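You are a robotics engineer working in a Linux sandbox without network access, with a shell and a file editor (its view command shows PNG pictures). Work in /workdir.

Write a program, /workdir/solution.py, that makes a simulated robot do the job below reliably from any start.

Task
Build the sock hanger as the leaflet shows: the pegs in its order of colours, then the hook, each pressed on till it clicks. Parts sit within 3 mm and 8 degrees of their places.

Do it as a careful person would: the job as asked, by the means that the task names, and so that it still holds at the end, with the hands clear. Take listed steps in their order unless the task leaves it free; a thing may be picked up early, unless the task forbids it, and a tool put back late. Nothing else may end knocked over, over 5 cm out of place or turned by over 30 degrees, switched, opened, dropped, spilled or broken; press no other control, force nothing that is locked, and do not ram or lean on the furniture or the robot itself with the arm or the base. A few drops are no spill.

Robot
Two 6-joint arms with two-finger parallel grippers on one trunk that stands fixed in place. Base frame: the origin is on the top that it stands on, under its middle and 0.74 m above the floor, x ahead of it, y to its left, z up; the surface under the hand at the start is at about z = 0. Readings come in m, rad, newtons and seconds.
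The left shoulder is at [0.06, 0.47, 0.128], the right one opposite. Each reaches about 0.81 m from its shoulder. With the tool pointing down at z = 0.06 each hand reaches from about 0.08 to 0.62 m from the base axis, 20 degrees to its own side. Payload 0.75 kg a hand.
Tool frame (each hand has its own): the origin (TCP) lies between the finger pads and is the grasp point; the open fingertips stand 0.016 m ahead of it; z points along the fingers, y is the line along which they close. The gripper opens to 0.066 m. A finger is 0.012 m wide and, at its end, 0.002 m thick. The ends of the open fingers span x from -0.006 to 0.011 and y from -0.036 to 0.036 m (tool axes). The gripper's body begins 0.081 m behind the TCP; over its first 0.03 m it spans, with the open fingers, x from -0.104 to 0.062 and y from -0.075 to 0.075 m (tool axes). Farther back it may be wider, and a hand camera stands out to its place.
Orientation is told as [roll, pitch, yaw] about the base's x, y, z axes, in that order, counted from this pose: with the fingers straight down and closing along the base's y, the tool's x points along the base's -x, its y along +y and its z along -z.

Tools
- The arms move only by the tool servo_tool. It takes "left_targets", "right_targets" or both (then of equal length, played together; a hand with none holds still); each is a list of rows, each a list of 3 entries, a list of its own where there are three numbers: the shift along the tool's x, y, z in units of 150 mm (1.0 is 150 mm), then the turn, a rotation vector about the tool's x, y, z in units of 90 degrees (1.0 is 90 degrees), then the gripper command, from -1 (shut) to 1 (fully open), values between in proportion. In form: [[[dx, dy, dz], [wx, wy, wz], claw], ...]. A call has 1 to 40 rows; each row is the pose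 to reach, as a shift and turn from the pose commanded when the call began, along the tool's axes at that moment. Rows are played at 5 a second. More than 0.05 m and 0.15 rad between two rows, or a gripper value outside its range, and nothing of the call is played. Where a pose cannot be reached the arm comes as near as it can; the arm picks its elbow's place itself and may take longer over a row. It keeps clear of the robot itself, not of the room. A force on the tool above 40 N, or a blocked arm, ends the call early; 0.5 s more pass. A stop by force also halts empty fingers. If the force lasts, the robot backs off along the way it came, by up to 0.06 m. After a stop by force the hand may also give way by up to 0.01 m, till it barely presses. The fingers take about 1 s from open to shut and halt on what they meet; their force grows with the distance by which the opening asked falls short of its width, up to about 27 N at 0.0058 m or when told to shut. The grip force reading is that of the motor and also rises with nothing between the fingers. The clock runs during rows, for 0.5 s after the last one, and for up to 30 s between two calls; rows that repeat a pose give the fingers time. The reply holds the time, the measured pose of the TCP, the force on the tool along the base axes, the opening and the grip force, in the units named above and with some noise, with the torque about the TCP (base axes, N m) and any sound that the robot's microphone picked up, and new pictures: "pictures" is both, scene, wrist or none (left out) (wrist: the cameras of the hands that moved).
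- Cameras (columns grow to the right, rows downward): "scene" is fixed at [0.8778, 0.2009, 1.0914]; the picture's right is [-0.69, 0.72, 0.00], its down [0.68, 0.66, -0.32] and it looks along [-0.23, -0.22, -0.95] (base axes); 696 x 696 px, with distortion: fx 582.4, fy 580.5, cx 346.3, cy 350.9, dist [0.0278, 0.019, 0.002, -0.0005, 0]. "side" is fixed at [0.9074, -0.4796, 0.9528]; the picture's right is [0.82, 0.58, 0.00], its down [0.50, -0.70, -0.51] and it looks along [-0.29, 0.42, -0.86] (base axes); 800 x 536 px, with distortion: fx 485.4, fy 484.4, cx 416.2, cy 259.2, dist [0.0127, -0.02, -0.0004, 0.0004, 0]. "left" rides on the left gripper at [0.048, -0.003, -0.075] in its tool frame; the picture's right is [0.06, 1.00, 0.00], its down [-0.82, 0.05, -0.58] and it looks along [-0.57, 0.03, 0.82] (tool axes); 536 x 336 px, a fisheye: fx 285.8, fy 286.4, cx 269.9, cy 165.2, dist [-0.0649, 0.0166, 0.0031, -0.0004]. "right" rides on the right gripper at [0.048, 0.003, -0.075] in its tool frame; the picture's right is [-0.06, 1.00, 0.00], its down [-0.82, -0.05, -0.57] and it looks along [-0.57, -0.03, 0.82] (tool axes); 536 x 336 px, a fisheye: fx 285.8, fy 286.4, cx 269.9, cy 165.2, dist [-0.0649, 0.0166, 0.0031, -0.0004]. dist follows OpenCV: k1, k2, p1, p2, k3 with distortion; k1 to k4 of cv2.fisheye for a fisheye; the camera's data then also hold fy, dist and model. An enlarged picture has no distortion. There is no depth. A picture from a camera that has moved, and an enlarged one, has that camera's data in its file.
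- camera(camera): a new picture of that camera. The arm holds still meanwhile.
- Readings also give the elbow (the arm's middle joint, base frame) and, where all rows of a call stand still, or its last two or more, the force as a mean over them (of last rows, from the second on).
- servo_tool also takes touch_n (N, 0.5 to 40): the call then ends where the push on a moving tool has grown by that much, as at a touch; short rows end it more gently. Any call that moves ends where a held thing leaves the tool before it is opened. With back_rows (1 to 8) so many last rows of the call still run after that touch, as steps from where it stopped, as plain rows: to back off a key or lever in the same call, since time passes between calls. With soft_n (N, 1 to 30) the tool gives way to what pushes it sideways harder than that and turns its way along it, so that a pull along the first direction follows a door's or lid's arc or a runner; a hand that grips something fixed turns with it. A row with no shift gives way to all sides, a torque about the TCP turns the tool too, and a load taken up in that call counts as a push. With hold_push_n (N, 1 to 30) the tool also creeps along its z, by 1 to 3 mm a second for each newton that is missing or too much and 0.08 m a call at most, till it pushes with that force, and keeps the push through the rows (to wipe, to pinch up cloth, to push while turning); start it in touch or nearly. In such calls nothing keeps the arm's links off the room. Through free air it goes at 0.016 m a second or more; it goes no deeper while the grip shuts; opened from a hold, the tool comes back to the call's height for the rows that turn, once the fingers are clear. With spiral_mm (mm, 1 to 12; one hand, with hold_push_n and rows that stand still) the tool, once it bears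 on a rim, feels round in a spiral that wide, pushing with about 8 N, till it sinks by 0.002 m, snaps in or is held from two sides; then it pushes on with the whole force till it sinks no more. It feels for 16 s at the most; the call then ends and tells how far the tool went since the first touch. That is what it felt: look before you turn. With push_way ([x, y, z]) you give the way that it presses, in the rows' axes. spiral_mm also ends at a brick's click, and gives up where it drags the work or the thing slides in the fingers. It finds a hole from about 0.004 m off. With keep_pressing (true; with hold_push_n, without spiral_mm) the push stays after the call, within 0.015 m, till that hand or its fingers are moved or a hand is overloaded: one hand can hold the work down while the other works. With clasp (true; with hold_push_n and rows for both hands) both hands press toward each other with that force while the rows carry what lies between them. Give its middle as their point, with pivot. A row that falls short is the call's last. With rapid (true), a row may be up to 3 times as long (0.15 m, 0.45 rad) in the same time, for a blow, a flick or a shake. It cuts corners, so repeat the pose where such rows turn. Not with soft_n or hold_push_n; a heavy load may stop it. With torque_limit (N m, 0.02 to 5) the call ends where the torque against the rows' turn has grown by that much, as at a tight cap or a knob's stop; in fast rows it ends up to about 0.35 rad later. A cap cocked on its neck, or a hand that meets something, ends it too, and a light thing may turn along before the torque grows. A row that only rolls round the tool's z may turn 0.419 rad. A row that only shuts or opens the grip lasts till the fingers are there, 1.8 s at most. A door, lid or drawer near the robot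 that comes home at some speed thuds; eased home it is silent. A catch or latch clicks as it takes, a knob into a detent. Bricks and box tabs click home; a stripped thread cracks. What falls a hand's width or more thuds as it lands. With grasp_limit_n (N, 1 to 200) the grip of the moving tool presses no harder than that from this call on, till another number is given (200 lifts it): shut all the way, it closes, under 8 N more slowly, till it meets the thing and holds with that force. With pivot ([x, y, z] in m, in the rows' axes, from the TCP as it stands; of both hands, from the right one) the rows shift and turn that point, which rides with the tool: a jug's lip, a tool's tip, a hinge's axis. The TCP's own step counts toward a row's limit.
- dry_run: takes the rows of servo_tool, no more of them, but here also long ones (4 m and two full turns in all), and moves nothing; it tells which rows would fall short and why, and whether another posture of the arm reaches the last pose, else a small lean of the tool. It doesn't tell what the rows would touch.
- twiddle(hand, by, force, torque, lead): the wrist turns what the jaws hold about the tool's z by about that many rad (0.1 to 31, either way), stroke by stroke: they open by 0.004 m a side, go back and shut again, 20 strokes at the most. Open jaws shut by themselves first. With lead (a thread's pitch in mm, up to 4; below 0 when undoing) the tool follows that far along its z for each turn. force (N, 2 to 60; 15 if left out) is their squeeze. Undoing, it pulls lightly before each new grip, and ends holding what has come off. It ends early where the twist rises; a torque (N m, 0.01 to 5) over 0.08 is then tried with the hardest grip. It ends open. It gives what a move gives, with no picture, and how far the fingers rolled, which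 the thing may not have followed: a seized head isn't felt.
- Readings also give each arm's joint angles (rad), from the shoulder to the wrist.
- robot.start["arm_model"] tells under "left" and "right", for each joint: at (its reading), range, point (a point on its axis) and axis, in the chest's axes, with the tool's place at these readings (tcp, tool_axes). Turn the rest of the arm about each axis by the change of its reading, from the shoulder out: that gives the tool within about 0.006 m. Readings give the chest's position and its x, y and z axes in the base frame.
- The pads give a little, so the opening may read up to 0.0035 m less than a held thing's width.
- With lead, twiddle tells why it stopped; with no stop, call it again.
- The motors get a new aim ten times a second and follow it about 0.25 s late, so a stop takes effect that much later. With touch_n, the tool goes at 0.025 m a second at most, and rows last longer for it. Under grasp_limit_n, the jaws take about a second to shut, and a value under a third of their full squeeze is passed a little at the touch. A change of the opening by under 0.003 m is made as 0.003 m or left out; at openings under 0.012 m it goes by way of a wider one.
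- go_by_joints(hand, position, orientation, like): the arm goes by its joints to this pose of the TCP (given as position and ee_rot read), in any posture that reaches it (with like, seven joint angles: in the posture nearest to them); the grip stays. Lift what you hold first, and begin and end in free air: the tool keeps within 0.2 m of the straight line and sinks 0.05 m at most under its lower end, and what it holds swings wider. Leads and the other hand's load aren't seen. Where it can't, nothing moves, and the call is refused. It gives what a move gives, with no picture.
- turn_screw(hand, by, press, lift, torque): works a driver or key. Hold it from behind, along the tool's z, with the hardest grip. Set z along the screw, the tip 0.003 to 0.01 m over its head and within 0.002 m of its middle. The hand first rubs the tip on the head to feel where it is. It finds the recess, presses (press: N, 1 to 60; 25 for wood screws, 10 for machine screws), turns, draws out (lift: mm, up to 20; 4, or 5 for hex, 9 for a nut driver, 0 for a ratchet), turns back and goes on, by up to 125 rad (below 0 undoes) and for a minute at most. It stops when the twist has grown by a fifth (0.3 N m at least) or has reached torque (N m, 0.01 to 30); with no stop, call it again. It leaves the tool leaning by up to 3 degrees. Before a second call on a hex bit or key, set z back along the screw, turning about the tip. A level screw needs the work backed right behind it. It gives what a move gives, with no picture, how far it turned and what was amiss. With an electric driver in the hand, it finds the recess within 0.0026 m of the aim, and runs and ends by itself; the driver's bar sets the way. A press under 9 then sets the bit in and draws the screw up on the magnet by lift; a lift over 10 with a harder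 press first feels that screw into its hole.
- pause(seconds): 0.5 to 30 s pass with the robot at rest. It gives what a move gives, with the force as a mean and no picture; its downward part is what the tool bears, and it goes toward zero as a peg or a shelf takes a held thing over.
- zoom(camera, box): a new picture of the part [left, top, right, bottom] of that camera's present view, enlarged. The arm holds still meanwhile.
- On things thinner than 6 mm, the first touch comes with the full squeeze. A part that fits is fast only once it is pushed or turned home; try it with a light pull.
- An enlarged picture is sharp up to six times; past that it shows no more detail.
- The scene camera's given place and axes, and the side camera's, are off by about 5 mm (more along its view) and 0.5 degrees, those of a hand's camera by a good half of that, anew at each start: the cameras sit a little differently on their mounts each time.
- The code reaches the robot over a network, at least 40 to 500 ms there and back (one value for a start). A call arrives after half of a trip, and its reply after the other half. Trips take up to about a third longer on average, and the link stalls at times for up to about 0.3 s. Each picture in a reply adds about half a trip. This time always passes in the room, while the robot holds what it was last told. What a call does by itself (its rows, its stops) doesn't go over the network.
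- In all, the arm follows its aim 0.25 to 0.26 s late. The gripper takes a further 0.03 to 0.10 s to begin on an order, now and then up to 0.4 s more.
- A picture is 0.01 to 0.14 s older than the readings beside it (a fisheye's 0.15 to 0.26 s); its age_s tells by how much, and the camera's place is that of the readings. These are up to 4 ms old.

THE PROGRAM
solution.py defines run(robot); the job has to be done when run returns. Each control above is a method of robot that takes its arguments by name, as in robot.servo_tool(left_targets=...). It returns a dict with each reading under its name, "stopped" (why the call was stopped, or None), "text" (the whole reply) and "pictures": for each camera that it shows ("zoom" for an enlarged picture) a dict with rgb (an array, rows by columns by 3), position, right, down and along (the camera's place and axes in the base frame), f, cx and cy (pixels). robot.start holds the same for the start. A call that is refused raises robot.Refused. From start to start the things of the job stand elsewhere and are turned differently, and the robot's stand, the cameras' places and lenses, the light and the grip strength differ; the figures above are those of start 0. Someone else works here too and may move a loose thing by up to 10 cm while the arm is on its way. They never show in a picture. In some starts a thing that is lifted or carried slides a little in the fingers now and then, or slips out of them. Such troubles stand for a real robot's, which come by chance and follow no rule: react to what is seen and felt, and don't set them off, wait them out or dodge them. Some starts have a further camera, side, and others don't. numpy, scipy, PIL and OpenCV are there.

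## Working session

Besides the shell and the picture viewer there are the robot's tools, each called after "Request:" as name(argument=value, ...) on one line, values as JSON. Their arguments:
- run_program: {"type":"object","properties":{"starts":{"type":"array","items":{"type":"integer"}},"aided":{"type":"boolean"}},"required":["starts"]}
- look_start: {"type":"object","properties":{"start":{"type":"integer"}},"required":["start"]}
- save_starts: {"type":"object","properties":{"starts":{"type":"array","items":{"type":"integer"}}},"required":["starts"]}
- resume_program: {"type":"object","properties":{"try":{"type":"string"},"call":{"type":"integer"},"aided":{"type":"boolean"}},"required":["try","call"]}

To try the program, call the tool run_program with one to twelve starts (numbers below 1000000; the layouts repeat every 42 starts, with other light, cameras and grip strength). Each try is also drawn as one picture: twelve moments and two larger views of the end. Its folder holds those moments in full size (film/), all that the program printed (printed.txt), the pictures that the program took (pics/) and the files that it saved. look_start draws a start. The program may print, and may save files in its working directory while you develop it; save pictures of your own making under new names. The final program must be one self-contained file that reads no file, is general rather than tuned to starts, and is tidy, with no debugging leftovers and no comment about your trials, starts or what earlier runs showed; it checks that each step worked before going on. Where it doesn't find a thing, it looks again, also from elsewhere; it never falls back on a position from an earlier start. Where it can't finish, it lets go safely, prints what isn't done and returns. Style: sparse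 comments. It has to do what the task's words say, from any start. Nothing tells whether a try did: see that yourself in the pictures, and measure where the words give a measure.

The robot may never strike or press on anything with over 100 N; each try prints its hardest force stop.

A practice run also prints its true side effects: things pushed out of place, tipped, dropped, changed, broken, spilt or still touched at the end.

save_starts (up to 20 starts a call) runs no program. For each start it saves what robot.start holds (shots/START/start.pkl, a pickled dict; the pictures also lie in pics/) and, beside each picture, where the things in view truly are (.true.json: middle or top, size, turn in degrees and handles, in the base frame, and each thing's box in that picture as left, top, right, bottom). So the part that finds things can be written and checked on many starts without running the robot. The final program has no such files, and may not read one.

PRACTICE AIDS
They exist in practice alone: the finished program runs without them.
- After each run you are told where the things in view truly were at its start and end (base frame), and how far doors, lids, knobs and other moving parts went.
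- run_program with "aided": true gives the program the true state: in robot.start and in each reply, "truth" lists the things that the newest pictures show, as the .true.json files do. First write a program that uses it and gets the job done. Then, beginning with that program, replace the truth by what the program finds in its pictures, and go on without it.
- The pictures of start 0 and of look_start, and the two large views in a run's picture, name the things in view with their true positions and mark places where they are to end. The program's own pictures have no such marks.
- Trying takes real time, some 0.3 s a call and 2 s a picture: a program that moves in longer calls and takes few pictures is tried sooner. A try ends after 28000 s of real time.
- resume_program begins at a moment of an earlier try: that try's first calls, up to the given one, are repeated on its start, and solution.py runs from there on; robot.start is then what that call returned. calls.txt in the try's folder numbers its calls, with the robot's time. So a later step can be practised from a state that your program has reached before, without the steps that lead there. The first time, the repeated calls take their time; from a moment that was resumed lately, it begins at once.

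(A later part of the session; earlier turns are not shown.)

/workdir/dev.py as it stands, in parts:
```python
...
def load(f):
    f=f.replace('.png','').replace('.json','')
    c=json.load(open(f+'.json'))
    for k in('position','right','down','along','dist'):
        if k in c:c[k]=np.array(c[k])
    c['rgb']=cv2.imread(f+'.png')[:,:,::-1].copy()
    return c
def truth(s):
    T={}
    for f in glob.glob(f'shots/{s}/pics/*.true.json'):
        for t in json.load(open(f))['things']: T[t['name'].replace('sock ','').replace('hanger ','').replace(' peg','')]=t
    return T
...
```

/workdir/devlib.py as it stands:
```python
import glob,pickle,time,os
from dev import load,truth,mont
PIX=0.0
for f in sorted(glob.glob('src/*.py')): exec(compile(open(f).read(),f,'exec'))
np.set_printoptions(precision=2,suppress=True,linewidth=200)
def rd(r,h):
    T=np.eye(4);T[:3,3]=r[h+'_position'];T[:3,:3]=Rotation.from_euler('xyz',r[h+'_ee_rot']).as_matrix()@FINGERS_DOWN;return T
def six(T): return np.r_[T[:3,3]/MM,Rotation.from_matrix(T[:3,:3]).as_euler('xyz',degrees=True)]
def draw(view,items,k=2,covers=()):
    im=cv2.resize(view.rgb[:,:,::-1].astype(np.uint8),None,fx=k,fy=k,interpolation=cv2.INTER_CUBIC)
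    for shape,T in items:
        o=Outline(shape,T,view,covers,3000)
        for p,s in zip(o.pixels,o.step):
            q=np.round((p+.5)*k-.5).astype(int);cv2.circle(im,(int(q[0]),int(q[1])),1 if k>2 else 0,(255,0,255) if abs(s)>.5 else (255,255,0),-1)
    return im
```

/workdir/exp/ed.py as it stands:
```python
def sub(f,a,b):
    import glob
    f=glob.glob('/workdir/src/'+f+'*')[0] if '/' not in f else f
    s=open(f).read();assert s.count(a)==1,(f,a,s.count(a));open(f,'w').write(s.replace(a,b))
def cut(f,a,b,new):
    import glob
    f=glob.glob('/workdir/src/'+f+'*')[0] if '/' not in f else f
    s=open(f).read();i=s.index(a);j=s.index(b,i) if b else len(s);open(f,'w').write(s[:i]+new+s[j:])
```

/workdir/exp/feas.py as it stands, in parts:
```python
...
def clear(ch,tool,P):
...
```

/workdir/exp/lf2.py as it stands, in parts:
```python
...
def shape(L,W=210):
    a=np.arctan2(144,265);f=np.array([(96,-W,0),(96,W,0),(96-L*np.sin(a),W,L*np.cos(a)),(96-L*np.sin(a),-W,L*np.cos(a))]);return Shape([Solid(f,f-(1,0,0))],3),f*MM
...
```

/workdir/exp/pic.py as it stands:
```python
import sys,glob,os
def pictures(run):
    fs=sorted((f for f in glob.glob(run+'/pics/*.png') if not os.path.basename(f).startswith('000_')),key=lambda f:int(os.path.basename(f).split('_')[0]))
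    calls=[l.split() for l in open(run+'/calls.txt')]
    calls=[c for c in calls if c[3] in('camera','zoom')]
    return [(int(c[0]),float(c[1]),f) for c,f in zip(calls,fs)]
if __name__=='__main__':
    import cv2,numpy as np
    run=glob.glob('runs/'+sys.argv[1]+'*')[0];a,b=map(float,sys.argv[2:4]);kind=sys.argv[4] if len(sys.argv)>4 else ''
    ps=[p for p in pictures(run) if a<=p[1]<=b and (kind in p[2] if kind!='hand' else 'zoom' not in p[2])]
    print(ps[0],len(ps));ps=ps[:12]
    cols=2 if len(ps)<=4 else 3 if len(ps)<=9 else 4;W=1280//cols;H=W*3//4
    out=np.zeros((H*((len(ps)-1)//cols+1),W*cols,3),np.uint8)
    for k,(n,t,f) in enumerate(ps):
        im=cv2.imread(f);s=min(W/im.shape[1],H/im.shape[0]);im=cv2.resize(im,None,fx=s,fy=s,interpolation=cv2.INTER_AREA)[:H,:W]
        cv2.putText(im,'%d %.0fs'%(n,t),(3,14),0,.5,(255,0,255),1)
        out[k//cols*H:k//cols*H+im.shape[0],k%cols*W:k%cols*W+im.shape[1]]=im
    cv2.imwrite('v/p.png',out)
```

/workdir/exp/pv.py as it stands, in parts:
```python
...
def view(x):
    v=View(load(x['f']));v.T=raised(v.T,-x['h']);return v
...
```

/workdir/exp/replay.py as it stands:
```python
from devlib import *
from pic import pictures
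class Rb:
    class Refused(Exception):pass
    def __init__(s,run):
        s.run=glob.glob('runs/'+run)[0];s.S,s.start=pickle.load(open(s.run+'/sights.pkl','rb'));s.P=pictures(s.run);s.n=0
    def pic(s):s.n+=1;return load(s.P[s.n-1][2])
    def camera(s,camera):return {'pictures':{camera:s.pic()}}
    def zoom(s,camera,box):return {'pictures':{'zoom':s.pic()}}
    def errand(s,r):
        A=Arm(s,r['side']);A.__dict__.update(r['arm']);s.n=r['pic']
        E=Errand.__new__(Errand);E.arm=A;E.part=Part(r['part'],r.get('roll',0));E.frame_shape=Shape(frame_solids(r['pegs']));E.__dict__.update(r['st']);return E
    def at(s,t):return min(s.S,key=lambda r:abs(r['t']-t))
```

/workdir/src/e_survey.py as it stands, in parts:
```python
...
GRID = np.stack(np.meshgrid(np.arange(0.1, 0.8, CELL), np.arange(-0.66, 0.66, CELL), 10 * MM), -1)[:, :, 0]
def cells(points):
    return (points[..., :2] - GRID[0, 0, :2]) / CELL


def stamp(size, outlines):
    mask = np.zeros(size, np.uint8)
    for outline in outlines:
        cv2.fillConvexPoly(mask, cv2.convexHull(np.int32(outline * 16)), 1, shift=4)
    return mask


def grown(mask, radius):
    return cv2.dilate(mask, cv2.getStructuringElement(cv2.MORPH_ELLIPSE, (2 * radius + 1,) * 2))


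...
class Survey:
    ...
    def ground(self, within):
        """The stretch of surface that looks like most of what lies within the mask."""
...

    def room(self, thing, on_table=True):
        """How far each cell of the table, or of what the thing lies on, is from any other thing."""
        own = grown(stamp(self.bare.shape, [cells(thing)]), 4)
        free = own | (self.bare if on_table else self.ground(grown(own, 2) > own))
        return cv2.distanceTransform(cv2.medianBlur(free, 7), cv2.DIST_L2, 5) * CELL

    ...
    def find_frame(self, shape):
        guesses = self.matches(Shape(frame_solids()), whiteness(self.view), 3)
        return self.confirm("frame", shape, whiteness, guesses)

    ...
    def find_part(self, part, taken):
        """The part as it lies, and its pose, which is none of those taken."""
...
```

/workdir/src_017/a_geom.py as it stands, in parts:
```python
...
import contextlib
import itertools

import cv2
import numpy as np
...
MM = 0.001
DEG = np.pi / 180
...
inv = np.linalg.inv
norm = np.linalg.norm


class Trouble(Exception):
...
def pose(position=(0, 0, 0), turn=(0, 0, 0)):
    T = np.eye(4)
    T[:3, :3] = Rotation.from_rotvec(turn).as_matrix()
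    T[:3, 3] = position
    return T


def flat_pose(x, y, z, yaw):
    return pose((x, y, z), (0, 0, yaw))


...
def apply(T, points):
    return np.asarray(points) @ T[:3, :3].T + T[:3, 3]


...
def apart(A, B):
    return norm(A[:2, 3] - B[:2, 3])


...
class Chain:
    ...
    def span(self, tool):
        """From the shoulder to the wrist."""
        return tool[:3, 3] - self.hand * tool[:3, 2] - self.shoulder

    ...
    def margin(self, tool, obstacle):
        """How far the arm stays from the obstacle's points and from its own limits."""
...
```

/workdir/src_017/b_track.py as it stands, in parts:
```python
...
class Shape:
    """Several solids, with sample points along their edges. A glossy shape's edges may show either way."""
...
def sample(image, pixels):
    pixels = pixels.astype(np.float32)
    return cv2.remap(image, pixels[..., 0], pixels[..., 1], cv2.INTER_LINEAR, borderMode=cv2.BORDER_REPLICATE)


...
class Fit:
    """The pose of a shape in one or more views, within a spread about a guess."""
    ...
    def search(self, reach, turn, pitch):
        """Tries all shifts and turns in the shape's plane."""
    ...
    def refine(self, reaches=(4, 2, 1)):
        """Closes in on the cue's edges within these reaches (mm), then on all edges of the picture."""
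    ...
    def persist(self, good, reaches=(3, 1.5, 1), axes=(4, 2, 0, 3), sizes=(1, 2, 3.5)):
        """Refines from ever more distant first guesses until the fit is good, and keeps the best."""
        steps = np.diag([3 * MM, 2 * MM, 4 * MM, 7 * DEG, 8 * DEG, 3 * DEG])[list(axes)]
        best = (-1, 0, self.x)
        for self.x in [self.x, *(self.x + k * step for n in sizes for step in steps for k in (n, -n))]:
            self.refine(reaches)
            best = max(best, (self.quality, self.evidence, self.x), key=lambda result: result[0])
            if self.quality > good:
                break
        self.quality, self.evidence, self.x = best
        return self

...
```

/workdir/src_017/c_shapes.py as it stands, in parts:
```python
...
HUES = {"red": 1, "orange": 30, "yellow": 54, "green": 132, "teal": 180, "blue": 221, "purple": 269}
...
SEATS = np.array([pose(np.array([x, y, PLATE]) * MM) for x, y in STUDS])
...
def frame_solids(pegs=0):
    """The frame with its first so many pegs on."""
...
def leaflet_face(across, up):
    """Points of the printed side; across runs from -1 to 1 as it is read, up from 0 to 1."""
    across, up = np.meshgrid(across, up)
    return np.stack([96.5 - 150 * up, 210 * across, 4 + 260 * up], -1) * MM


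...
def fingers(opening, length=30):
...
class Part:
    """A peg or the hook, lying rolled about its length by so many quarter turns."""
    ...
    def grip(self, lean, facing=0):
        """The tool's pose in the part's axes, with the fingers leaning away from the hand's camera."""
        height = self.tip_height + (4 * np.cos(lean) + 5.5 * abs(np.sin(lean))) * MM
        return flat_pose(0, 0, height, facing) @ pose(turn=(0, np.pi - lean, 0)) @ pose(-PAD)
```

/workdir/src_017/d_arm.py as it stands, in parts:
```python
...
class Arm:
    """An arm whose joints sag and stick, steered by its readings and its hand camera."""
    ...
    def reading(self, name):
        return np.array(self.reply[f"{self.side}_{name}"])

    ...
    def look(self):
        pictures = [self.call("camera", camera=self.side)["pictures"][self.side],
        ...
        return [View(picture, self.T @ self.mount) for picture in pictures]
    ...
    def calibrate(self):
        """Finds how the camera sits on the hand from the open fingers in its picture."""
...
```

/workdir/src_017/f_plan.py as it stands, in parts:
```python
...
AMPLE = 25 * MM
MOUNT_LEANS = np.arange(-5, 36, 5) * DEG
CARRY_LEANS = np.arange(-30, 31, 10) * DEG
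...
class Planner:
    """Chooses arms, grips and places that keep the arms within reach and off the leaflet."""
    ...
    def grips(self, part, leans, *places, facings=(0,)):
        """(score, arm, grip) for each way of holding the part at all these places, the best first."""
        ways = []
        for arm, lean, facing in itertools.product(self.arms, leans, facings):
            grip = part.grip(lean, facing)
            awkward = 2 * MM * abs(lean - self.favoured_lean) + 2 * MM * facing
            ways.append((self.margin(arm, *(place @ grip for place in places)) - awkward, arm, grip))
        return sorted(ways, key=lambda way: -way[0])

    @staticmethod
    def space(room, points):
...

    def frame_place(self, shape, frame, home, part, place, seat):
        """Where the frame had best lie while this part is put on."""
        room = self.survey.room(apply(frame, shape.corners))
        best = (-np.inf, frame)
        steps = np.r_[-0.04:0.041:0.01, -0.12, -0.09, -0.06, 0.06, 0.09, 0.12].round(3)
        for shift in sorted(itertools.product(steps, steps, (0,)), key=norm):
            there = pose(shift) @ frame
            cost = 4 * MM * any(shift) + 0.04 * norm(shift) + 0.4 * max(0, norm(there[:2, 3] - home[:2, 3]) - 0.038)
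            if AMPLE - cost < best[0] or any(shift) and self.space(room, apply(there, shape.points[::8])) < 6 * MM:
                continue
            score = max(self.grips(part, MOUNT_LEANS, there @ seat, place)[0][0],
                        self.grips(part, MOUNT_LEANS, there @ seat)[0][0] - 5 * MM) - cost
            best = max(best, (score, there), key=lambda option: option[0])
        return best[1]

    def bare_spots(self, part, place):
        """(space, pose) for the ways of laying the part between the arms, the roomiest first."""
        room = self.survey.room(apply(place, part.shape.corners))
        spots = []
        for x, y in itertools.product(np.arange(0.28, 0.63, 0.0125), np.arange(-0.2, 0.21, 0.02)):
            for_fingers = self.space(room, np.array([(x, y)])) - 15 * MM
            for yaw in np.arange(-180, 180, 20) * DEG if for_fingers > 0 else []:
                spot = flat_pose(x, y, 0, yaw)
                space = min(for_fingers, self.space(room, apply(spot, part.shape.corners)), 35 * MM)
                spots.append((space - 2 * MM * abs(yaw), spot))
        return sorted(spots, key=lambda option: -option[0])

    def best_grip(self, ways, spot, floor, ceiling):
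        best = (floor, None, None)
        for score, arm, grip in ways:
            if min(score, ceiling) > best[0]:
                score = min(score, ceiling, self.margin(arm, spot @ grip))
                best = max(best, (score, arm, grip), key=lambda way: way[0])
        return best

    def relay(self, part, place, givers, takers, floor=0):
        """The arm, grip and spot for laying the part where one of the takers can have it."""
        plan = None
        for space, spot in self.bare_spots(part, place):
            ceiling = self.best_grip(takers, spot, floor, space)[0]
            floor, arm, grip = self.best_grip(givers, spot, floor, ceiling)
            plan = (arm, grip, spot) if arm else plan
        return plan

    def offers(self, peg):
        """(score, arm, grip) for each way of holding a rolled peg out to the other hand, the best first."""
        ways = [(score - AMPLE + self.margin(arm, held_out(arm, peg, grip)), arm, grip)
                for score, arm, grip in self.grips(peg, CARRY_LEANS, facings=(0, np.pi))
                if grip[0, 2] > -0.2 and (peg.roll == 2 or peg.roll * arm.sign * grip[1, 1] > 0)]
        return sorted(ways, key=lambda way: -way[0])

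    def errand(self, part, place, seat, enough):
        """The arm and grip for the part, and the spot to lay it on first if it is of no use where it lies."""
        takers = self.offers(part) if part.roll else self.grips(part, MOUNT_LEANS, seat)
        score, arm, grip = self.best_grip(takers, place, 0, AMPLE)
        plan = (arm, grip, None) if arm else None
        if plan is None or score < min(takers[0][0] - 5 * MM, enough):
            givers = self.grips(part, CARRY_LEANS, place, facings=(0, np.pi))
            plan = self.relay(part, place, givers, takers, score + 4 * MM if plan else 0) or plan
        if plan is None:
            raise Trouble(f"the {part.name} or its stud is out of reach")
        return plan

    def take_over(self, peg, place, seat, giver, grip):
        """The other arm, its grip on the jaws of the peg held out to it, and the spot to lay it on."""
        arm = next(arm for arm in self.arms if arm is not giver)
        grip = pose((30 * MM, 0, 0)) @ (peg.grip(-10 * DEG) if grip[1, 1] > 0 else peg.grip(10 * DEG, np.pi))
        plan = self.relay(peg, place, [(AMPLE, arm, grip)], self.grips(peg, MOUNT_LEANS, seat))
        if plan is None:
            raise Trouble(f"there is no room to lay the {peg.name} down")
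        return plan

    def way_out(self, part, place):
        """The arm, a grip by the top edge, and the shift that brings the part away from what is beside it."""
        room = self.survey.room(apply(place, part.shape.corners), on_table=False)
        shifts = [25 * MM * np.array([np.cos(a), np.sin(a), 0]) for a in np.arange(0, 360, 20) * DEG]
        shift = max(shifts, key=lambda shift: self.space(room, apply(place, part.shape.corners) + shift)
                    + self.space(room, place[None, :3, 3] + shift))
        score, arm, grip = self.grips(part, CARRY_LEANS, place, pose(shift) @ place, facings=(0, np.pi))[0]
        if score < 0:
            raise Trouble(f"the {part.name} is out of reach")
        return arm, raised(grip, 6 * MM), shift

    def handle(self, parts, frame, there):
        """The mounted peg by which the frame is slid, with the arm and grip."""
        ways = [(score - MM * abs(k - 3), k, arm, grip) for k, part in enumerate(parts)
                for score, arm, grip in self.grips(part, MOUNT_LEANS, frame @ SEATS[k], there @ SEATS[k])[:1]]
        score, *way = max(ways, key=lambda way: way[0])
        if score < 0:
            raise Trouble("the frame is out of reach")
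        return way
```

View /workdir/v/p.png

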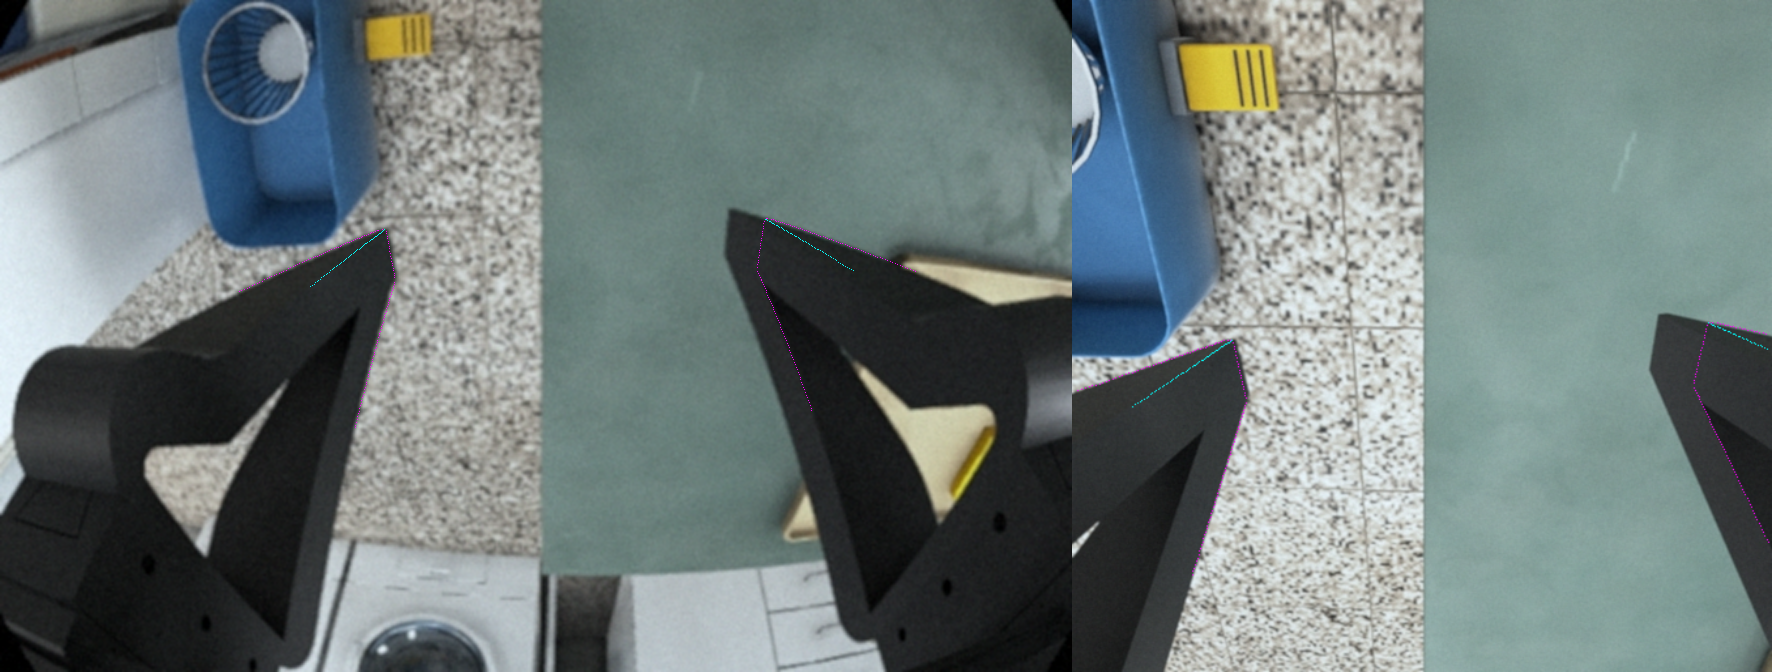

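```bash
cd /workdir && cat > exp/e1.py <<'E'
from ed import sub,cut
cut('d',"""            shape = fingers(self.reading("gripper_width"))
""","                self.mount = inv(fit.T)",'''            shape, views = fingers(self.reading("gripper_width")), self.look()
            fits = (Fit(shape, self.T @ pose((0, 0, depth * MM)), views, darkness, (4, 4, 4, 0.3, 0.3, 0.3))
                    for depth in range(-12, 13, 4))
            fit = max((fit.search(14 * MM, 0, MM).refine((3, 2, 1)) for fit in fits), key=lambda fit: fit.quality)
            if fit.quality > 0.77:
''')
E
./py exp/e1.py; cat > exp/cal.py <<'E'
from replay import *
import sys
Q=[];rf=Fit.refine
def f(s,*a):r=rf(s,*a);Q.append(round(100*r.quality));return r
Fit.refine=f
for run in sorted(sum((glob.glob('runs/'+p+'*') for p in sys.argv[1:]),[])):
    R=Rb(run[5:]);out=run[5:]
    for side in('right','left'):
        A=Arm(R,side);m=A.mount;A.calibrate()
        out+=' | %s %s %s'%(side[0],Q,six(m@inv(A.mount)).round(1));Q.clear()
    print(out)
E
time ./py exp/cal.py 020_start13[012] 013_start9[369]; ./py exp/sm.py 020 | cut -c10-
```

```text
013_start93 | r [69, 71, 70, 94, 94, 94, 75] [-5.3 -7.2  2.7  0.4 -0.3 -0.1] | l [59, 60, 90, 90, 90, 90, 68] [-4.1  2.9  1.1 -0.2 -0.1 -0.1]
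013_start96 | r [89, 89, 89, 89, 54, 51, 54] [ 5.9 -0.4 -5.2 -0.   0.1  0.2] | l [71, 71, 92, 92, 92, 92, 68] [ 1.4 -2.3 -0.1 -0.   0.1  0.2]
013_start99 | r [66, 66, 92, 92, 92, 62, 55] [ 3.   2.  -0.2 -0.2  0.3  0.1] | l [64, 69, 69, 91, 91, 91, 76] [-8.7 -1.8  4.5 -0.1 -0.3  0.4]
020_start130 | r [70, 71, 71, 71, 91, 91, 91] [-3.6  4.   7.5 -0.2 -0.1 -0.4] | l [72, 72, 72, 93, 93, 75, 69] [-0.2  2.6  1.4 -0.2 -0.   0.1]
020_start131 | r [68, 67, 91, 91, 91, 71, 68] [ 2.7  0.8 -0.5 -0.1  0.  -0.1] | l [63, 63, 93, 93, 93, 93, 65] [-2.   0.7  0.9 -0.1 -0.1 -0.2]
020_start132 | r [61, 60, 69, 93, 93, 93, 93] [-3.3 -2.1  5.3  0.1 -0.2 -0.1] | l [69, 73, 73, 93, 93, 73, 73] [-0.7  5.8  1.9 -0.2  0.  -0. ]
126 seat max 0.2 0.4 0.5 q68 reR10 4/7 16N | orL-20> 4/1 z-1 | orR10 4/7 22N | yeR20 4/0 !pick_up | yeR20 4/6 15N | S-10,-30 4/0 | grR30 4/6 20N | S-10,20 7/0 | teL10 4/5 18N | blR0> 4/1 z0 | blL30 5/6 15N | puL10 4/5 20N | hoL-30> 4/1 z-1 | hoR15 4/5 24N
127 seat max 0.1 0.4 0.5 q64 reR10 4/6 14N | orL30> 6/1 z0 | orR5 4/4 12N | yeR10 4/6 16N | grR30 4/5 11N | teL10 4/6 23N | blR0> 4/1 z-1 | blL30 5/5 24N | puL10 4/5 9N | hoL-30> 5/1 z1 | hoR10 4/5 20N
128 seat max 0.2 0.7 1.3 q3 reR10 4/6 23N | orL10> 4/1 z0 | orR5 4/4 8N | yeR20 4/6 21N | S-10,-10 4/0 | grR30 4/6 21N | S-10,30 8/0 | teL10 4/5 14N | blR20> 4/1 z0 | blL0 4/5 10N | puL10 4/5 19N | hoL0> 4/1 z0 | hoR25 4/4 20N
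129 seat max 0.3 0.2 0.7 q66 reR10 4/6 19N | orL0> 4/1 z0 | orR20 4/8 21N | S-10,-10 4/0 | yeR30 4/5 20N | S-10,40 4/0 | grR-20> 6/1 z-2 | grL25 4/5 18N | teL10 4/5 15N | blR-20> 4/1 z0 | blL35 5/4 16N | puL10 4/4 20N | hoL10 4/4 19N
130 seat max 0.0 0.0 0.0 q0 reR10 1/0 !sight_loose | reR0 4/0 !take | frR20 2/0 !sight_loose | reR10 5/0 !take | frR0 4/0 | reR0 4/0 !take | frR20 2/0 !sight_loose | reR10 4/0 !take | frR0 4/0 | reR0 4/0 !take
131 seat max 0.3 0.2 0.6 q65 reR10 4/6 19N | orL10> 4/1 slid0/8 z0 | orR35 5/5 24N | S-10,-20 5/0 | yeR25 4/6 15N | grR-10> 4/1 z0 | grL35 4/5 24N | teL10 4/4 16N | blR-10> 4/1 z0 | blL35 5/1 slid2/9 !thread | blL35 4/4 13N | puL10 4/4 19N | hoL10 4/4 21N
132 seat max 0.4 0.3 0.7 q63 reR10 4/5 12N | orL0> 4/1 z0 | orR30 6/5 16N | yeR15 4/5 19N | S-20,-20 6/0 | grR25 4/7 17N | S0,40 5/0 | teL10 4/6 26N | blR-10> 4/1 z-3 | blL20(m13) 4/6 15N | puL10 4/5 17N | S-10,-40 5/0 | hoL15(m2) 5/5 20N
133 seat max 0.3 0.3 1.1 q67 reR10 5/5 20N | orL-20> 6/0 !sight_frame z-6 | orR15 4/6 21N | yeR20 4/5 12N | grR10> 4/1 z1 | grL15 4/5 22N | teL10 4/5 21N | blR10> 4/1 z0 | blL15 4/5 15N | puL10 4/4 15N | hoL10 4/4 21N
134 seat max 0.4 0.4 0.7 q7 reR10 4/8 10N | orL0> 4/1 z0 | orR35 4/5 24N | yeR25 4/5 13N | S0,-40 4/0 | grR25 4/6 14N | S-30,60 5/0 | teL25 4/6 15N | blR0>(m13) 4/1 z-1 | blL35 4/5 21N | puL10 4/4 14N | S30,-60 7/0 | hoL-30> 6/1 z0 | hoR10 4/5 24N
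135 seat max 0.5 0.1 0.7 q65 reR15 4/5 19N | orL0> 4/1 z0 | orR35 5/5 15N | S0,-30 4/0 | yeR30 5/5 18N | S-40,40 6/0 | grR0> 4/1 z0 | grL35(m11) 5/5 18N | teL10 4/5 17N | blR-10> 5/1 z-1 | blL10 4/5 9N | puL10 4/5 17N | hoL20 4/6 25N
136 seat max 0.2 0.4 0.7 q62 reR10 5/6 9N | orL0> 6/1 z-1 | orR20 4/4 23N | yeR10 4/6 18N | grR20 4/5 15N | S-10,-10 5/0 | teL0> 6/1 z-1 | teR30 5/5 16N | S0,20 10/0 | blR20> 4/1 z0 | blL0 5/5 15N | puL10 4/5 17N | hoL0> 4/1 z-1 | hoR15 4/5 24N
137 seat max 0.4 0.2 0.7 q70 reR10 4/6 10N | orL0> 4/1 z-1 | orR20 4/5 22N | yeR15 4/5 22N | S-10,-20 7/0 | grR20 4/6 19N | S0,30 4/0 | teL10 4/4 22N | blR-30> 4/1 z2 | blL-5 4/5 16N | puL10 4/0 !pick_up | puL0 4/5 17N | S-10,-20 3/0 | hoL-30> 4/1 z0 | hoR10 4/5 19N
real	0m8.621s
user	0m8.385s
sys	0m0.493s
```

```bash
cd /workdir && sed -i 's/fit.quality > 0.77/fit.quality > 0.8/' src/d_arm.py; awk '/PLAN slide/{n++} n==3' runs/020_start132/log.txt | cut -c1-170 | head -36; grep -A3 "TROUBLE in sight_frame" runs/020_start133/log.txt | cut -c1-200; grep -h "seat" runs/020_start1{28,34}/log.txt | grep x
```

```text
PLAN slide (464 40 -13) (454 -0 -13) by 2 right
  take 
   loose [-19.7  -1.0  61.9] moved [ -0.7  -2.6  -2.3   0.0   0.2   0.1] 82 t642 F[ -4.2  -6.6  -1.4] w65.6 
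   loose [ -1.1  -2.7  19.5] moved [ -0.3  -2.6  -1.9  -0.0   0.2   0.0] 81 t645 F[ -1.5  -1.4   1.3] w31.6 
   loose [  0.2  -0.7   2.3] moved [ -0.1  -2.3  -2.2  -0.1   0.2   0.1] 82 t647 F[  0.2   0.9   0.6] w31.6 
   loose [  0.7  -0.7   2.6] moved [ -0.0  -2.3  -2.4  -0.1   0.2   0.1] 83 t649 F[ -0.8   0.0   0.7] w31.6 
   loose [  0.4   0.6  -0.5] moved [ -0.1  -2.3  -2.4  -0.1   0.2   0.1] 82 t651 F[  4.4   6.6  -1.1] w31.6 
  slide 
   end [ -1.4 -41.2  -0.9   0.1   0.2   0.5] t659 F[  2.6   4.9   1.7] w15.6 
survey scene pic 295 leaflet (216 11 -12) frame (454 2 -12) 93 94 79
   part hook (496 330 -1)  69
PLAN hook left lean 15 mount m2
  take 
   loose [-17.1   1.8  56.7] moved [ -0.6  -0.9   2.7  -0.1   0.5  -0.1] 81 t677 F[ -2.3   1.6   0.1] w65.6 
   loose [ -3.3  -0.0  21.0] moved [ -0.2  -0.6   2.8  -0.0   0.6   0.0] 80 t681 F[ -1.9   0.8   0.1] w37.6 
   loose [ -1.4  -1.0   4.2] moved [  0.2  -0.7   2.9   0.0   0.7   0.1] 78 t684 F[ -0.1  -0.6   1.5] w37.6 
   loose [ -1.6  -0.8  -1.3] moved [  0.3  -0.5   3.0   0.1   0.6   0.2] 78 t686 F[ -1.5   0.6   0.5] w37.6 
   loose [  1.2   0.5   1.5] moved [  0.2  -0.6   3.0   0.0   0.6   0.1] 78 t687 F[  3.5  -0.8  -0.7] w37.6 
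  thread 74 74
   frame [ -2.6   1.7  68.7  -0.4  -0.3   0.7] corr [  0.4   1.1  -0.8] held [ -0.8  -1.4   0.0] 74 74 75 75 33/-11 34/7 35/11 35/1 t697 F[ -3.1   4.5  -1.0] w21.6 
   frame [ -0.8   1.5  23.2   0.4   0.9   0.2] corr [  0.2   0.1  -0.6] held [ -0.8  -1.5   0.2] 77 77 78 t701 F[  0.6  -0.7   0.9] w21.6 
   frame [  1.6   0.7  15.1   0.4  -0.3   0.2] corr [  0.3  -0.2   0.4] held [ -0.9  -1.3  -0.1] 72 72 76 t704 F[  0.6  -0.2   1.2] w21.6 
   frame [ -0.3  -0.7  13.3  -0.0   0.4  -0.1] corr [ -0.0   0.0  -0.1] held [ -0.9  -1.4   0.1] 73 73 75 t706 F[  2.9  -5.6  -0.6] w21.6 
   frame [  0.7   0.2   7.3  -0.0  -0.2  -0.5] corr [  0.1   0.1   0.1] held [ -0.8  -1.5   0.1] 73 73 71 t708 F[  0.8  -0.2   1.4] w21.6 
  press 
   bear 5 dz-6.2 t711 F[  1.3  -1.5   3.5] w21.6 
   bear 5 dz-0.4 t713 F[ -2.1   3.3  10.5] w21.6 
   bear 5 dz0.1 t715 F[ -0.1   0.6  15.0] w21.6 
   bear 5 dz-0.2 t717 F[  0.7  -1.3  19.6] w21.6 
  TEXT servo_tool heard: snap
   bear 5 dz-1.2 t719 F[  0.9   0.6  20.9] w21.6 snap
   end [ -0.8   2.2  -0.1   0.6   0.2  -0.2] t722 F[  0.1  -0.2   0.3] w21.6 snap
survey scene pic 321 leaflet (215 11 -12) frame (453 3 -13) 92 93 73
   seat hook on its stud [ -0.1   0.1   0.1] 66
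survey scene pic 325 leaflet (215 11 -12) frame (453 3 -13) 92 93 73
   seat red peg on its stud [ -0.3   0.3   0.1] 74
TROUBLE in sight_frame the frame is not where it was seen q 79 79 25 25x25
  lower 
   end [ -0.5  -1.4  -6.4  -0.2   0.1   0.1] t125 F[ -0.2  -0.7   0.9] w15.6 
survey scene pic 61 leaflet (182 -15 -5) frame (465 55 18) 89 88 90
   seat blue peg on its stud [ -0.1  -0.1  -0.0] 74x3
   seat hook on its stud [ -0.0  -0.2  -0.1] 56x7
   seat hook on its stud [ -0.0  -0.2  -0.1] 56x7
```

```bash
cd /workdir && cat > exp/t1.py <<'E'
from replay import *
from PIL import Image
R=Rb('020_start132')
arms=[Arm(R,s) for s in('right','left')]
R.n=295-3;S=Survey(R,'scene');sh=Shape(frame_solids(7));F=S.find_frame(sh);part=Part('hook');_,pl=S.find_part(part,[])
P=Planner(arms,S,0);seat=F@SEATS[7]
for A in arms:
    print(A.side,[(round(l/DEG),round(1e3*P.margin(A,seat@part.grip(l))),round(1e3*norm(A.chain.span(seat@part.grip(l)))),round(1e3*P.margin(A,pl@part.grip(l)))) for l in MOUNT_LEANS])
sp=P.bare_spots(part,pl);print(len(sp))
tk=P.grips(part,MOUNT_LEANS,seat);gv=P.grips(part,CARRY_LEANS,pl,facings=(0,np.pi))
res=[]
for s,T in sp:
    if s>0:
        a=P.best_grip(tk,T,-.05,1)[0]
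        if a>0:res.append((round(min(s,a,(b:=P.best_grip(gv,T,-.05,1)[0]))*1e3),round(s*1e3),round(a*1e3),round(b*1e3),six(T)[[0,1,5]].round(0).tolist()))
print(sorted(res)[::-1][:6])
a=sample(S.view.rgb,S.pixels)*(0.5+0.5*S.bare[...,None])
Image.fromarray(cv2.resize(np.uint8(a),None,fx=1.4,fy=1.4).transpose(1,0,2)).save('v/p.png')
E
./py exp/t1.py
```

```text
right [(-5, -10, 605, -652), (0, 4, 598, -635), (5, 18, 591, -618), (10, 24, 585, -601), (15, 21, 579, -585), (20, 17, 573, -570), (25, 12, 567, -555), (30, 5, 563, -542), (35, -2, 558, -529)]
left [(-5, -24, 588, 25), (0, -19, 575, 25), (5, -8, 561, 25), (10, -2, 548, 25), (15, 2, 534, 25), (20, 1, 521, 25), (25, -4, 509, 25), (30, -8, 497, 18), (35, -13, 486, 10)]
4860
[(4, 6, 4, 15, [380.0, 120.0, 80.0]), (3, 6, 15, 3, [355.0, -0.0, 80.0]), (3, 3, 24, 3, [368.0, -40.0, 80.0]), (3, 3, 7, 7, [355.0, 20.0, -100.0]), (2, 2, 8, 6, [355.0, 40.0, 80.0]), (2, 2, 2, 24, [405.0, 120.0, 60.0])]
```

View /workdir/v/p.png

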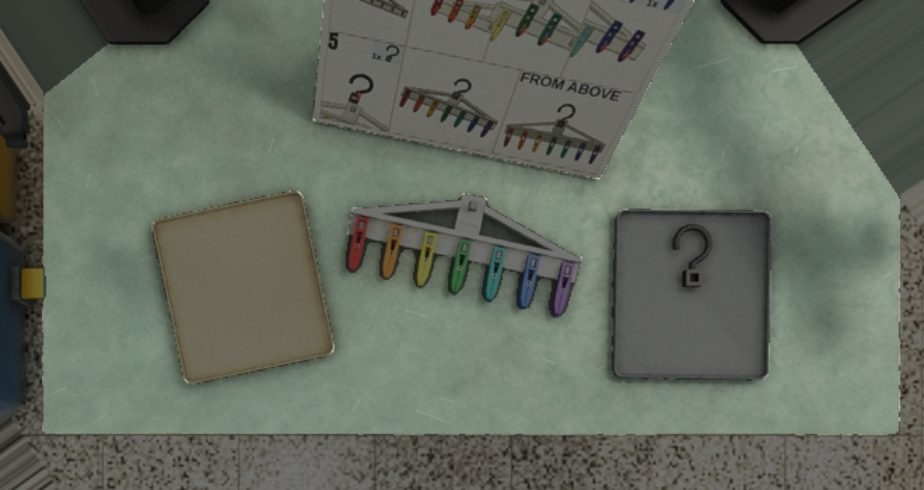

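```bash
cd /workdir && cat exp/plan.py
```

```text
from devlib import *
import sys
class Rb:
    def __init__(s,S):s.start=S
def fake(T,things):
    V=Survey.__new__(Survey);tp=lambda t:flat_pose(*t['centre'][:2],0,(t['yaw']-90)*DEG)
    V.obstacle=apply(tp(T['leaflet']),leaflet_face(np.linspace(-1,1,22),np.linspace(0,1,16)).reshape(-1,3))
    o=[apply(tp(T[n]),[(a*T[n]['size'][1]/2,b*T[n]['size'][0]/2,0) for a in(-1,1) for b in(-1,1)]) for n in('leaflet','peg tray','hook tray') if n in T]
    o+=[apply(P,s.corners) for sh,P in things for s in sh.solids]+[apply(things[0][1],FS[0].corners)]
    V.bare=1-grown(stamp(GRID.shape[:2],map(cells,o)),1);return V
FS=[Shape(frame_solids(k)) for k in range(8)];parts=[Part(n) for n in[*HUES,'hook']]
def pm(arm,V,*P):
    m=[]
    for a,b in zip(P,P[1:]):
        bows=sorted(itertools.product((0,.04,.08,-.04),(0,),(0,.04,.08)),key=norm)
        for bow in bows:
            x=min(.04,*(arm.chain.margin(T,V.obstacle) for T in arm.path(a,b,.05,bow)));best=x if not any(bow) else max(best,x)
            if best>.015:break
        m.append(best)
    return '' if min(m)>.008 else '!path%s'%(np.array(m)*1e3).astype(int)
for s in map(int,sys.argv[1:]):
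    S=pickle.load(open(f'shots/{s}/start.pkl','rb'));T=truth(s);tp=lambda t,z,dx:flat_pose(*t['centre'][:2],z,(t['yaw']-90)*DEG)@pose((dx,0,0))
    arms=[Arm(Rb(S),h) for h in('right','left')];F=home=tp(T['frame'],0,.0335);row='';t0=time.time()
    park=lambda a:pose((.37,.6*a.sign,.16),(0,np.pi,0));ln=lambda g:round(np.arcsin(g[0,2])/DEG)
    V=fake(T,[(FS[0],F)]);row+='%2d'%min(min(.099,*(a.chain.margin(X,V.obstacle) for X in a.path(a.T,park(a),.04)))*1e3 for a in arms)
    for k,part in enumerate(parts):
        place=tp(T[part.label],.004,.034 if k==7 else -.0268);row+=' |'
        for it in range(5):
            V=fake(T,[(FS[k],F),(part.shape,place)]);P=Planner(arms,V)
            G=P.frame_place(FS[k],F,home,part,place,SEATS[k])
            if norm(G-F)>1e-4:row+=' S%d,%d'%tuple(np.round((G-F)[:2,3]*100));F=G;continue
            try:arm,g,spot=P.errand(part,place,F@SEATS[k],.015 if place[2,3] else .004);sc=P.dbg
            except Trouble:row+=' NOSPOT';break
            if spot is None:
                row+=' %s%d%s'%(arm.side[0],ln(g),'(m%d)'%(sc*1e3) if sc<.014 else '')+pm(arm,V,park(arm),place@g@pose((0,0,-.06)),raised(F@SEATS[k]@g,.04),park(arm));break
            row+=' R%s'%('(m%d)'%(sc*1e3) if sc<.014 else '')+pm(arm,V,raised(place@g,.04),raised(spot@g,.04),park(arm));place=spot
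        else:row+=' LOOP'
    print('%2d'%s,row,'%.0fs'%(time.time()-t0),flush=True)
```

```bash
cd /workdir; cat > exp/plan.py <<'E'
from devlib import *
import sys
class Rb:
    def __init__(s,S):s.start=S
def fake(T,things,noise):
    V=Survey.__new__(Survey);tp=lambda t:flat_pose(*t['centre'][:2],0,(t['yaw']-90)*DEG)
    V.obstacle=apply(tp(T['leaflet']),leaflet_face(np.linspace(-1,1,22),np.linspace(0,1,16)).reshape(-1,3))+noise
    o=[apply(tp(T[n]),[(a*T[n]['size'][1]/2,b*T[n]['size'][0]/2,0) for a in(-1,1) for b in(-1,1)]) for n in('leaflet','peg tray','hook tray') if n in T]
    o+=[apply(P,s.corners) for sh,P in things for s in sh.solids]+[apply(things[0][1],FS[0].corners)]
    V.bare=1-grown(stamp(GRID.shape[:2],map(cells,o)),1);return V
FS=[Shape(frame_solids(k)) for k in range(8)];parts=[Part(n) for n in[*HUES,'hook']]
for s in map(int,sys.argv[1:]):
    S=pickle.load(open(f'shots/{s}/start.pkl','rb'));T={}
    for o in range(s%42,6000,42):
        for k,v in truth(o).items():T.setdefault(k,v)
    T.update(truth(s));rng=np.random.default_rng(s);off=np.r_[rng.normal(0,.008,2),0];noise=np.r_[rng.normal(0,.002,2),0]
    for t in T.values():t['centre']=np.array(t['centre'])+off
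    tp=lambda t,z,dx:flat_pose(*t['centre'][:2],z,(t['yaw']-90)*DEG)@pose((dx,0,0))
    arms=[Arm(Rb(S),h) for h in('right','left')];F=home=tp(T['frame'],0,.0335);row='';t0=time.time();worst=99
    for k,part in enumerate(parts):
        place=tp(T[part.label],.004,.034 if k==7 else -.0268);row+='|'
        for it in range(6):
            V=fake(T,[(FS[k],F),(part.shape,place)],noise);P=Planner(arms,V,0)
            G=P.frame_place(FS[k],F,home,part,place,SEATS[k]) if k else F
            if norm(G-F)>1e-4:
                try:j,a,g=P.handle(parts[:k],F,G);sc=P.margin(a,F@SEATS[j]@g,G@SEATS[j]@g)*1e3
                except Trouble:row+='NOHANDLE';sc=-1
                row+='S%d,%d'%tuple(np.round((G-F)[:2,3]*100))+('(%d)'%sc if sc<12 else '');F=G;worst=min(worst,sc);continue
            try:arm,g,spot=P.errand(part,place,F@SEATS[k],.015 if place[2,3] else .004)
            except Trouble:row+=' NOSPOT';worst=-1;break
            sc=P.margin(arm,place@g,(F@SEATS[k] if spot is None else spot)@g)*1e3
            if spot is not None:sc=min(sc,1e3*P.space(V.room(apply(place,part.shape.corners)),apply(spot,part.shape.corners)))
            row+=(arm.side[0] if spot is None else '>')+('(%d)'%sc if sc<12 else '');worst=min(worst,sc)
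            if spot is None:break
            place=spot
        else:row+=' LOOP'
    print('%2d w%2d'%(s%42,worst),row,'d%d'%(apart(F,home)*1e3),'%.0fs'%(time.time()-t0),flush=True)
E
(./py exp/plan.py $(seq 5000 5020) > /tmp/p1.txt 2>&1 &) ; timeout 560 ./py exp/plan.py $(seq 5021 5041) > /tmp/p2.txt 2>&1; sleep 10; cat /tmp/p1.txt /tmp/p2.txt
```

```text
 2 w22 |r|>r|r|r|S0,2l|>l|l|>r d20 3s
 3 w23 |r|>r|S-1,-1r|S3,4>l|l|>l|l|l d36 4s
 4 w15 |r|S0,-1>r|S0,2>l|>l|l|>l|l|l d10 8s
 5 w15 |r|>r|S-1,-2r|>l|l|>l|l|l d22 4s
 6 w 7 |r|>r|r|S-2,-2r|S3,4l|>l|l|S-2,-4>(9)r(7) d22 5s
 7 w23 |r|>r|r|>l|l|>l|l|l d0 3s
 8 w 6 |r|>r|r|S0,-3r|S-2,6l|>l|l|S0,-6>(8)r(6) d36 5s
 9 w15 |r|>r|S-1,-2r|S-2,4>l|l|>l|l|l d36 5s
10 w13 |r|>r|r|r|S-1,-2>r|S0,4>l|l|>r d22 5s
11 w17 |r|>r|r|S-2,-2r|S0,4l|>l|l|S1,3l d50 5s
12 w25 |r|>r|r|S-2,-2r|S0,3l|>l|l|>r d22 4s
13 w24 |r|>r|r|S0,-3r|l|>l|l|>r d30 3s
14 w24 |r|>r|r|S0,-3r|l|>l|l|>r d30 3s
15 w11 |r|>r|r|S-1,-3r|S0,6l|>l(11)|l|l d31 4s
16 w22 |r|>r|r|r|l|>l|l|>r d0 3s
17 w12 |r|>r|r|S-1,-2r|S-2,1l|>l|l|S0,2l d31 4s
18 w15 |r|>r|r|r|S-2,6l|S0,-3>l|l|S2,-3>r d0 5s
19 w 9 |r|>r|r|S-1,-2r|S1,6l|>l|l|S0,-6>(9)r d20 6s
20 w16 |r|>r|r|>l|l|>l|l|l d0 5s
21 w20 |r|>r|r|S-1,-1r|S0,2l|>l|l|l d14 4s
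22 w19 |r|>r|S0,-2r|S-2,-2r|S-1,6l|>l|l|l d36 4s
23 w16 |r|>r|r|S-4,-3r|S3,6l|>l|l|S1,3l d60 4s
24 w23 |r|>r|r|r|S0,-2>r|S2,4>l|l|>r d28 4s
25 w17 |r|>r|r|r|S-1,-2>r|S0,4>l|l|>r d22 6s
26 w25 |r|>r|r|S-2,-3r|S0,3l|>l|l|S-1,1l d31 3s
27 w10 |r|>r|r|r|S-1,4l|>l|l|S0,-3>(10)r d14 5s
28 w18 |r|>r|r|S-4,-2r|S1,1l|>l|l|S3,4l d30 3s
29 w12 |r|>r|S0,-3r|>l|l|>l|l|l d30 6s
30 w23 |r|>r|S0,-2r|>l|l|>l|l|l d19 4s
31 w15 |r|>r|r|>l|l|>l|l|l d0 5s
32 w25 |r|>r|r|>l|l|>l|l|l d0 3s
33 w24 |r|>r|r|S-3,-2r|l|>l|l|l d36 3s
34 w24 |r|>r|r|>l|l|>l|l|l d0 4s
35 w25 |r|>r|r|S-1,-2r|l|>l|l|l d22 2s
36 w22 |r|>r|S0,-1r|>l|l|>l|l|l d10 4s
37 w16 |r|>r|r|S-2,-3r|S0,4l|>l|l|S0,-2>r d22 5s
38 w11 |r|>r|r|S-1,-1r|S0,3l|>l|l|S0,-3>r(11) d14 4s
39 w23 |r|>r|r|r|l|>l|l|>r d0 3s
40 w14 |r|>r|r|S-2,-2r|S-1,1l|>l|l|>r d31 4s
41 w24 |r|>r|S-1,-1r|S0,2>l|l|>l|l|l d14 4s
 0 w18 |r|>r|r|S0,-3r|S-1,1l|>l|l|>r d22 4s
 1 w19 |r|>r|r|r|l|>l|l|>r d0 4s
```

```bash
cd /workdir && cat > exp/e1.py <<'E'
from ed import sub,cut
cut('f',"    def frame_place(self","        spots = []",'''    def frame_place(self, shape, frame, home, part, place, seat):
        """Where the frame had best lie while this part is put on, directly or by way of a spot on the table."""
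        room = self.survey.room(apply(frame, shape.corners))
        best, indirect = (-np.inf, frame), []
        steps = np.r_[-0.04:0.041:0.01, -0.12, -0.09, -0.06, 0.06, 0.09, 0.12].round(3)
        for shift in sorted(itertools.product(steps, steps, (0,)), key=norm):
            there = pose(shift) @ frame
            cost = 4 * MM * any(shift) + 0.04 * norm(shift) + 0.4 * max(0, apart(there, home) - 0.038)
            if AMPLE - cost < best[0] or any(shift) and self.space(room, apply(there, shape.points[::8])) < 6 * MM:
                continue
            takers = self.grips(part, MOUNT_LEANS, there @ seat)
            best = max(best, (self.best_grip(takers, place, -1, AMPLE)[0] - cost, there), key=first)
            indirect.append((takers[0][0] - 5 * MM - cost, cost, there, takers))
        for ceiling, cost, there, takers in sorted(indirect, key=first, reverse=True)[:40]:
            if ceiling > best[0]:
                room = self.survey.room(apply(frame, shape.corners), moved_to=apply(there, shape.corners))
                score = self.relay(part, room, self.carrying_grips(part, place), takers)[0]
                best = max(best, (min(ceiling, 1.5 * score - cost), there), key=first)
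        return best[1]

    def bare_spots(self, part, room):
        """(space, pose) for the ways of laying the part between the arms, the roomiest first."""
''')
sub('f',"        return sorted(spots, key=lambda option: -option[0])","        return sorted(spots, key=first, reverse=True)")
sub('f',"""        return sorted(ways, key=lambda way: -way[0])

    @staticmethod""","""        return sorted(ways, key=first, reverse=True)

    def carrying_grips(self, part, *places):
        return self.grips(part, CARRY_LEANS, *places, facings=(0, np.pi))

    @staticmethod""")
sub('f',"sorted(ways, key=lambda way: -way[0])","sorted(ways, key=first, reverse=True)")
sub('f',"(score, arm, grip), key=lambda way: way[0])","(score, arm, grip), key=first)")
sub('f',"max(ways, key=lambda way: way[0])","max(ways, key=first)")
sub('b',"key=lambda result: result[0])","key=first)")
sub('a',"norm = np.linalg.norm\n","norm = np.linalg.norm\nfirst = operator.itemgetter(0)\n")
sub('a',"import itertools\n","import itertools\nimport operator\n")
cut('f',"    def relay(self","    def offers(",'''    def relay(self, part, room, givers, takers, floor=0):
        """The score, and the arm, grip and spot, for laying the part where one of the takers can have it."""
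        plan = None
        for space, spot in self.bare_spots(part, room):
            ceiling = self.best_grip(takers, spot, floor, space)[0]
            floor, arm, grip = self.best_grip(givers, spot, floor, ceiling)
            plan = (arm, grip, spot) if arm else plan
        return floor, plan

''')
sub('f',"self.grips(peg, CARRY_LEANS, facings=(0, np.pi))","self.carrying_grips(peg)")
sub('f',"""            givers = self.grips(part, CARRY_LEANS, place, facings=(0, np.pi))
            plan = self.relay(part, place, givers, takers, score + 4 * MM if plan else 0) or plan
""","""            room, givers = self.survey.room(apply(place, part.shape.corners)), self.carrying_grips(part, place)
            plan = self.relay(part, room, givers, takers, score + 4 * MM if plan else 0)[1] or plan
""")
sub('f',"""        plan = self.relay(peg, place, [(AMPLE, arm, grip)], self.grips(peg, MOUNT_LEANS, seat))
""","""        room = self.survey.room(apply(place, peg.shape.corners))
        plan = self.relay(peg, room, [(AMPLE, arm, grip)], self.grips(peg, MOUNT_LEANS, seat))[1]
""")
sub('f',"self.grips(part, CARRY_LEANS, place, pose(shift) @ place, facings=(0, np.pi))[0]","self.carrying_grips(part, place, pose(shift) @ place)[0]")
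cut('e',"    def room(self","        return cv2.distanceT",'''    def room(self, thing, on_table=True, moved_to=None):
        """How far each cell of the table, or of what the thing lies on, is from any other thing."""
        own = grown(stamp(self.bare.shape, [cells(thing)]), 4)
        free = own | (self.bare if on_table else self.ground(grown(own, 2) > own))
        if moved_to is not None:
            free &= 1 - grown(stamp(free.shape, [cells(moved_to)]), 1)
''')
E
./py exp/e1.py
(./py exp/plan.py $(seq 5000 5020) > /tmp/p1.txt 2>&1 &) ; timeout 560 ./py exp/plan.py $(seq 5021 5041) > /tmp/p2.txt 2>&1; sleep 30; cat /tmp/p1.txt /tmp/p2.txt | grep -v "w2[0-9]"
```

```text
 4 w15 |r|S0,-1>r|S0,2>l|>l|l|>l|l|l d10 14s
 5 w15 |r|>r|S-1,-2r|>l|l|>l|l|l d22 7s
 6 w13 |r|>r|r|S-2,-2r|S3,4l|>l|l|S-1,-6>S1,1r d31 10s
 8 w12 |r|>r|r|S0,-3r|S-2,6l|>l|l|S2,-6>r d30 7s
 9 w15 |r|>r|S-1,-2r|S-2,4>l|l|>l|l|l d36 9s
10 w13 |r|>r|r|r|S-1,-2>r|S0,4>l|l|>r d22 9s
11 w17 |r|>r|r|S-2,-2r|S0,4l|>l|l|S1,3l d50 6s
15 w11 |r|>r|r|S-1,-3r|S0,6l|>l(11)|l|l d31 7s
17 w12 |r|>r|r|S-1,-2r|S-2,1l|>l|l|S0,2l d31 7s
18 w15 |r|>r|r|r|S-2,6l|S0,-3>l|l|S2,-3>r d0 9s
19 w14 |r|>r|r|S-1,-2r|S1,6l|>l|l|S1,-6>r d22 9s
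20 w16 |r|>r|r|>l|l|>l|l|l d0 9s
22 w19 |r|>r|S0,-2r|S-2,-2r|S-1,6l|>l|l|l d36 6s
23 w16 |r|>r|r|S-4,-3r|S3,6l|>l|l|S1,3l d60 5s
25 w17 |r|>r|r|r|S-1,-2>r|S0,4>l|l|>r d22 10s
27 w13 |r|>r|r|r|S-1,4l|>l|l|S1,-3>r d10 7s
28 w18 |r|>r|r|S-4,-2r|S1,1l|>l|l|S3,4l d30 5s
29 w12 |r|>r|S0,-3r|>l|l|>l|l|l d30 11s
31 w15 |r|>r|r|>l|l|>l|l|l d0 8s
37 w16 |r|>r|r|S-2,-3r|S0,4l|>l|l|S0,-2>r d22 7s
38 w14 |r|>r|r|S-1,-1r|S0,3l|>l|l|S1,-3>r d9 7s
40 w14 |r|>r|r|S-2,-2r|S-1,1l|>l|l|>r d31 5s
 0 w18 |r|>r|r|S0,-3r|S-1,1l|>l|l|>r d22 8s
 1 w19 |r|>r|r|r|l|>l|l|>r d0 6s
```

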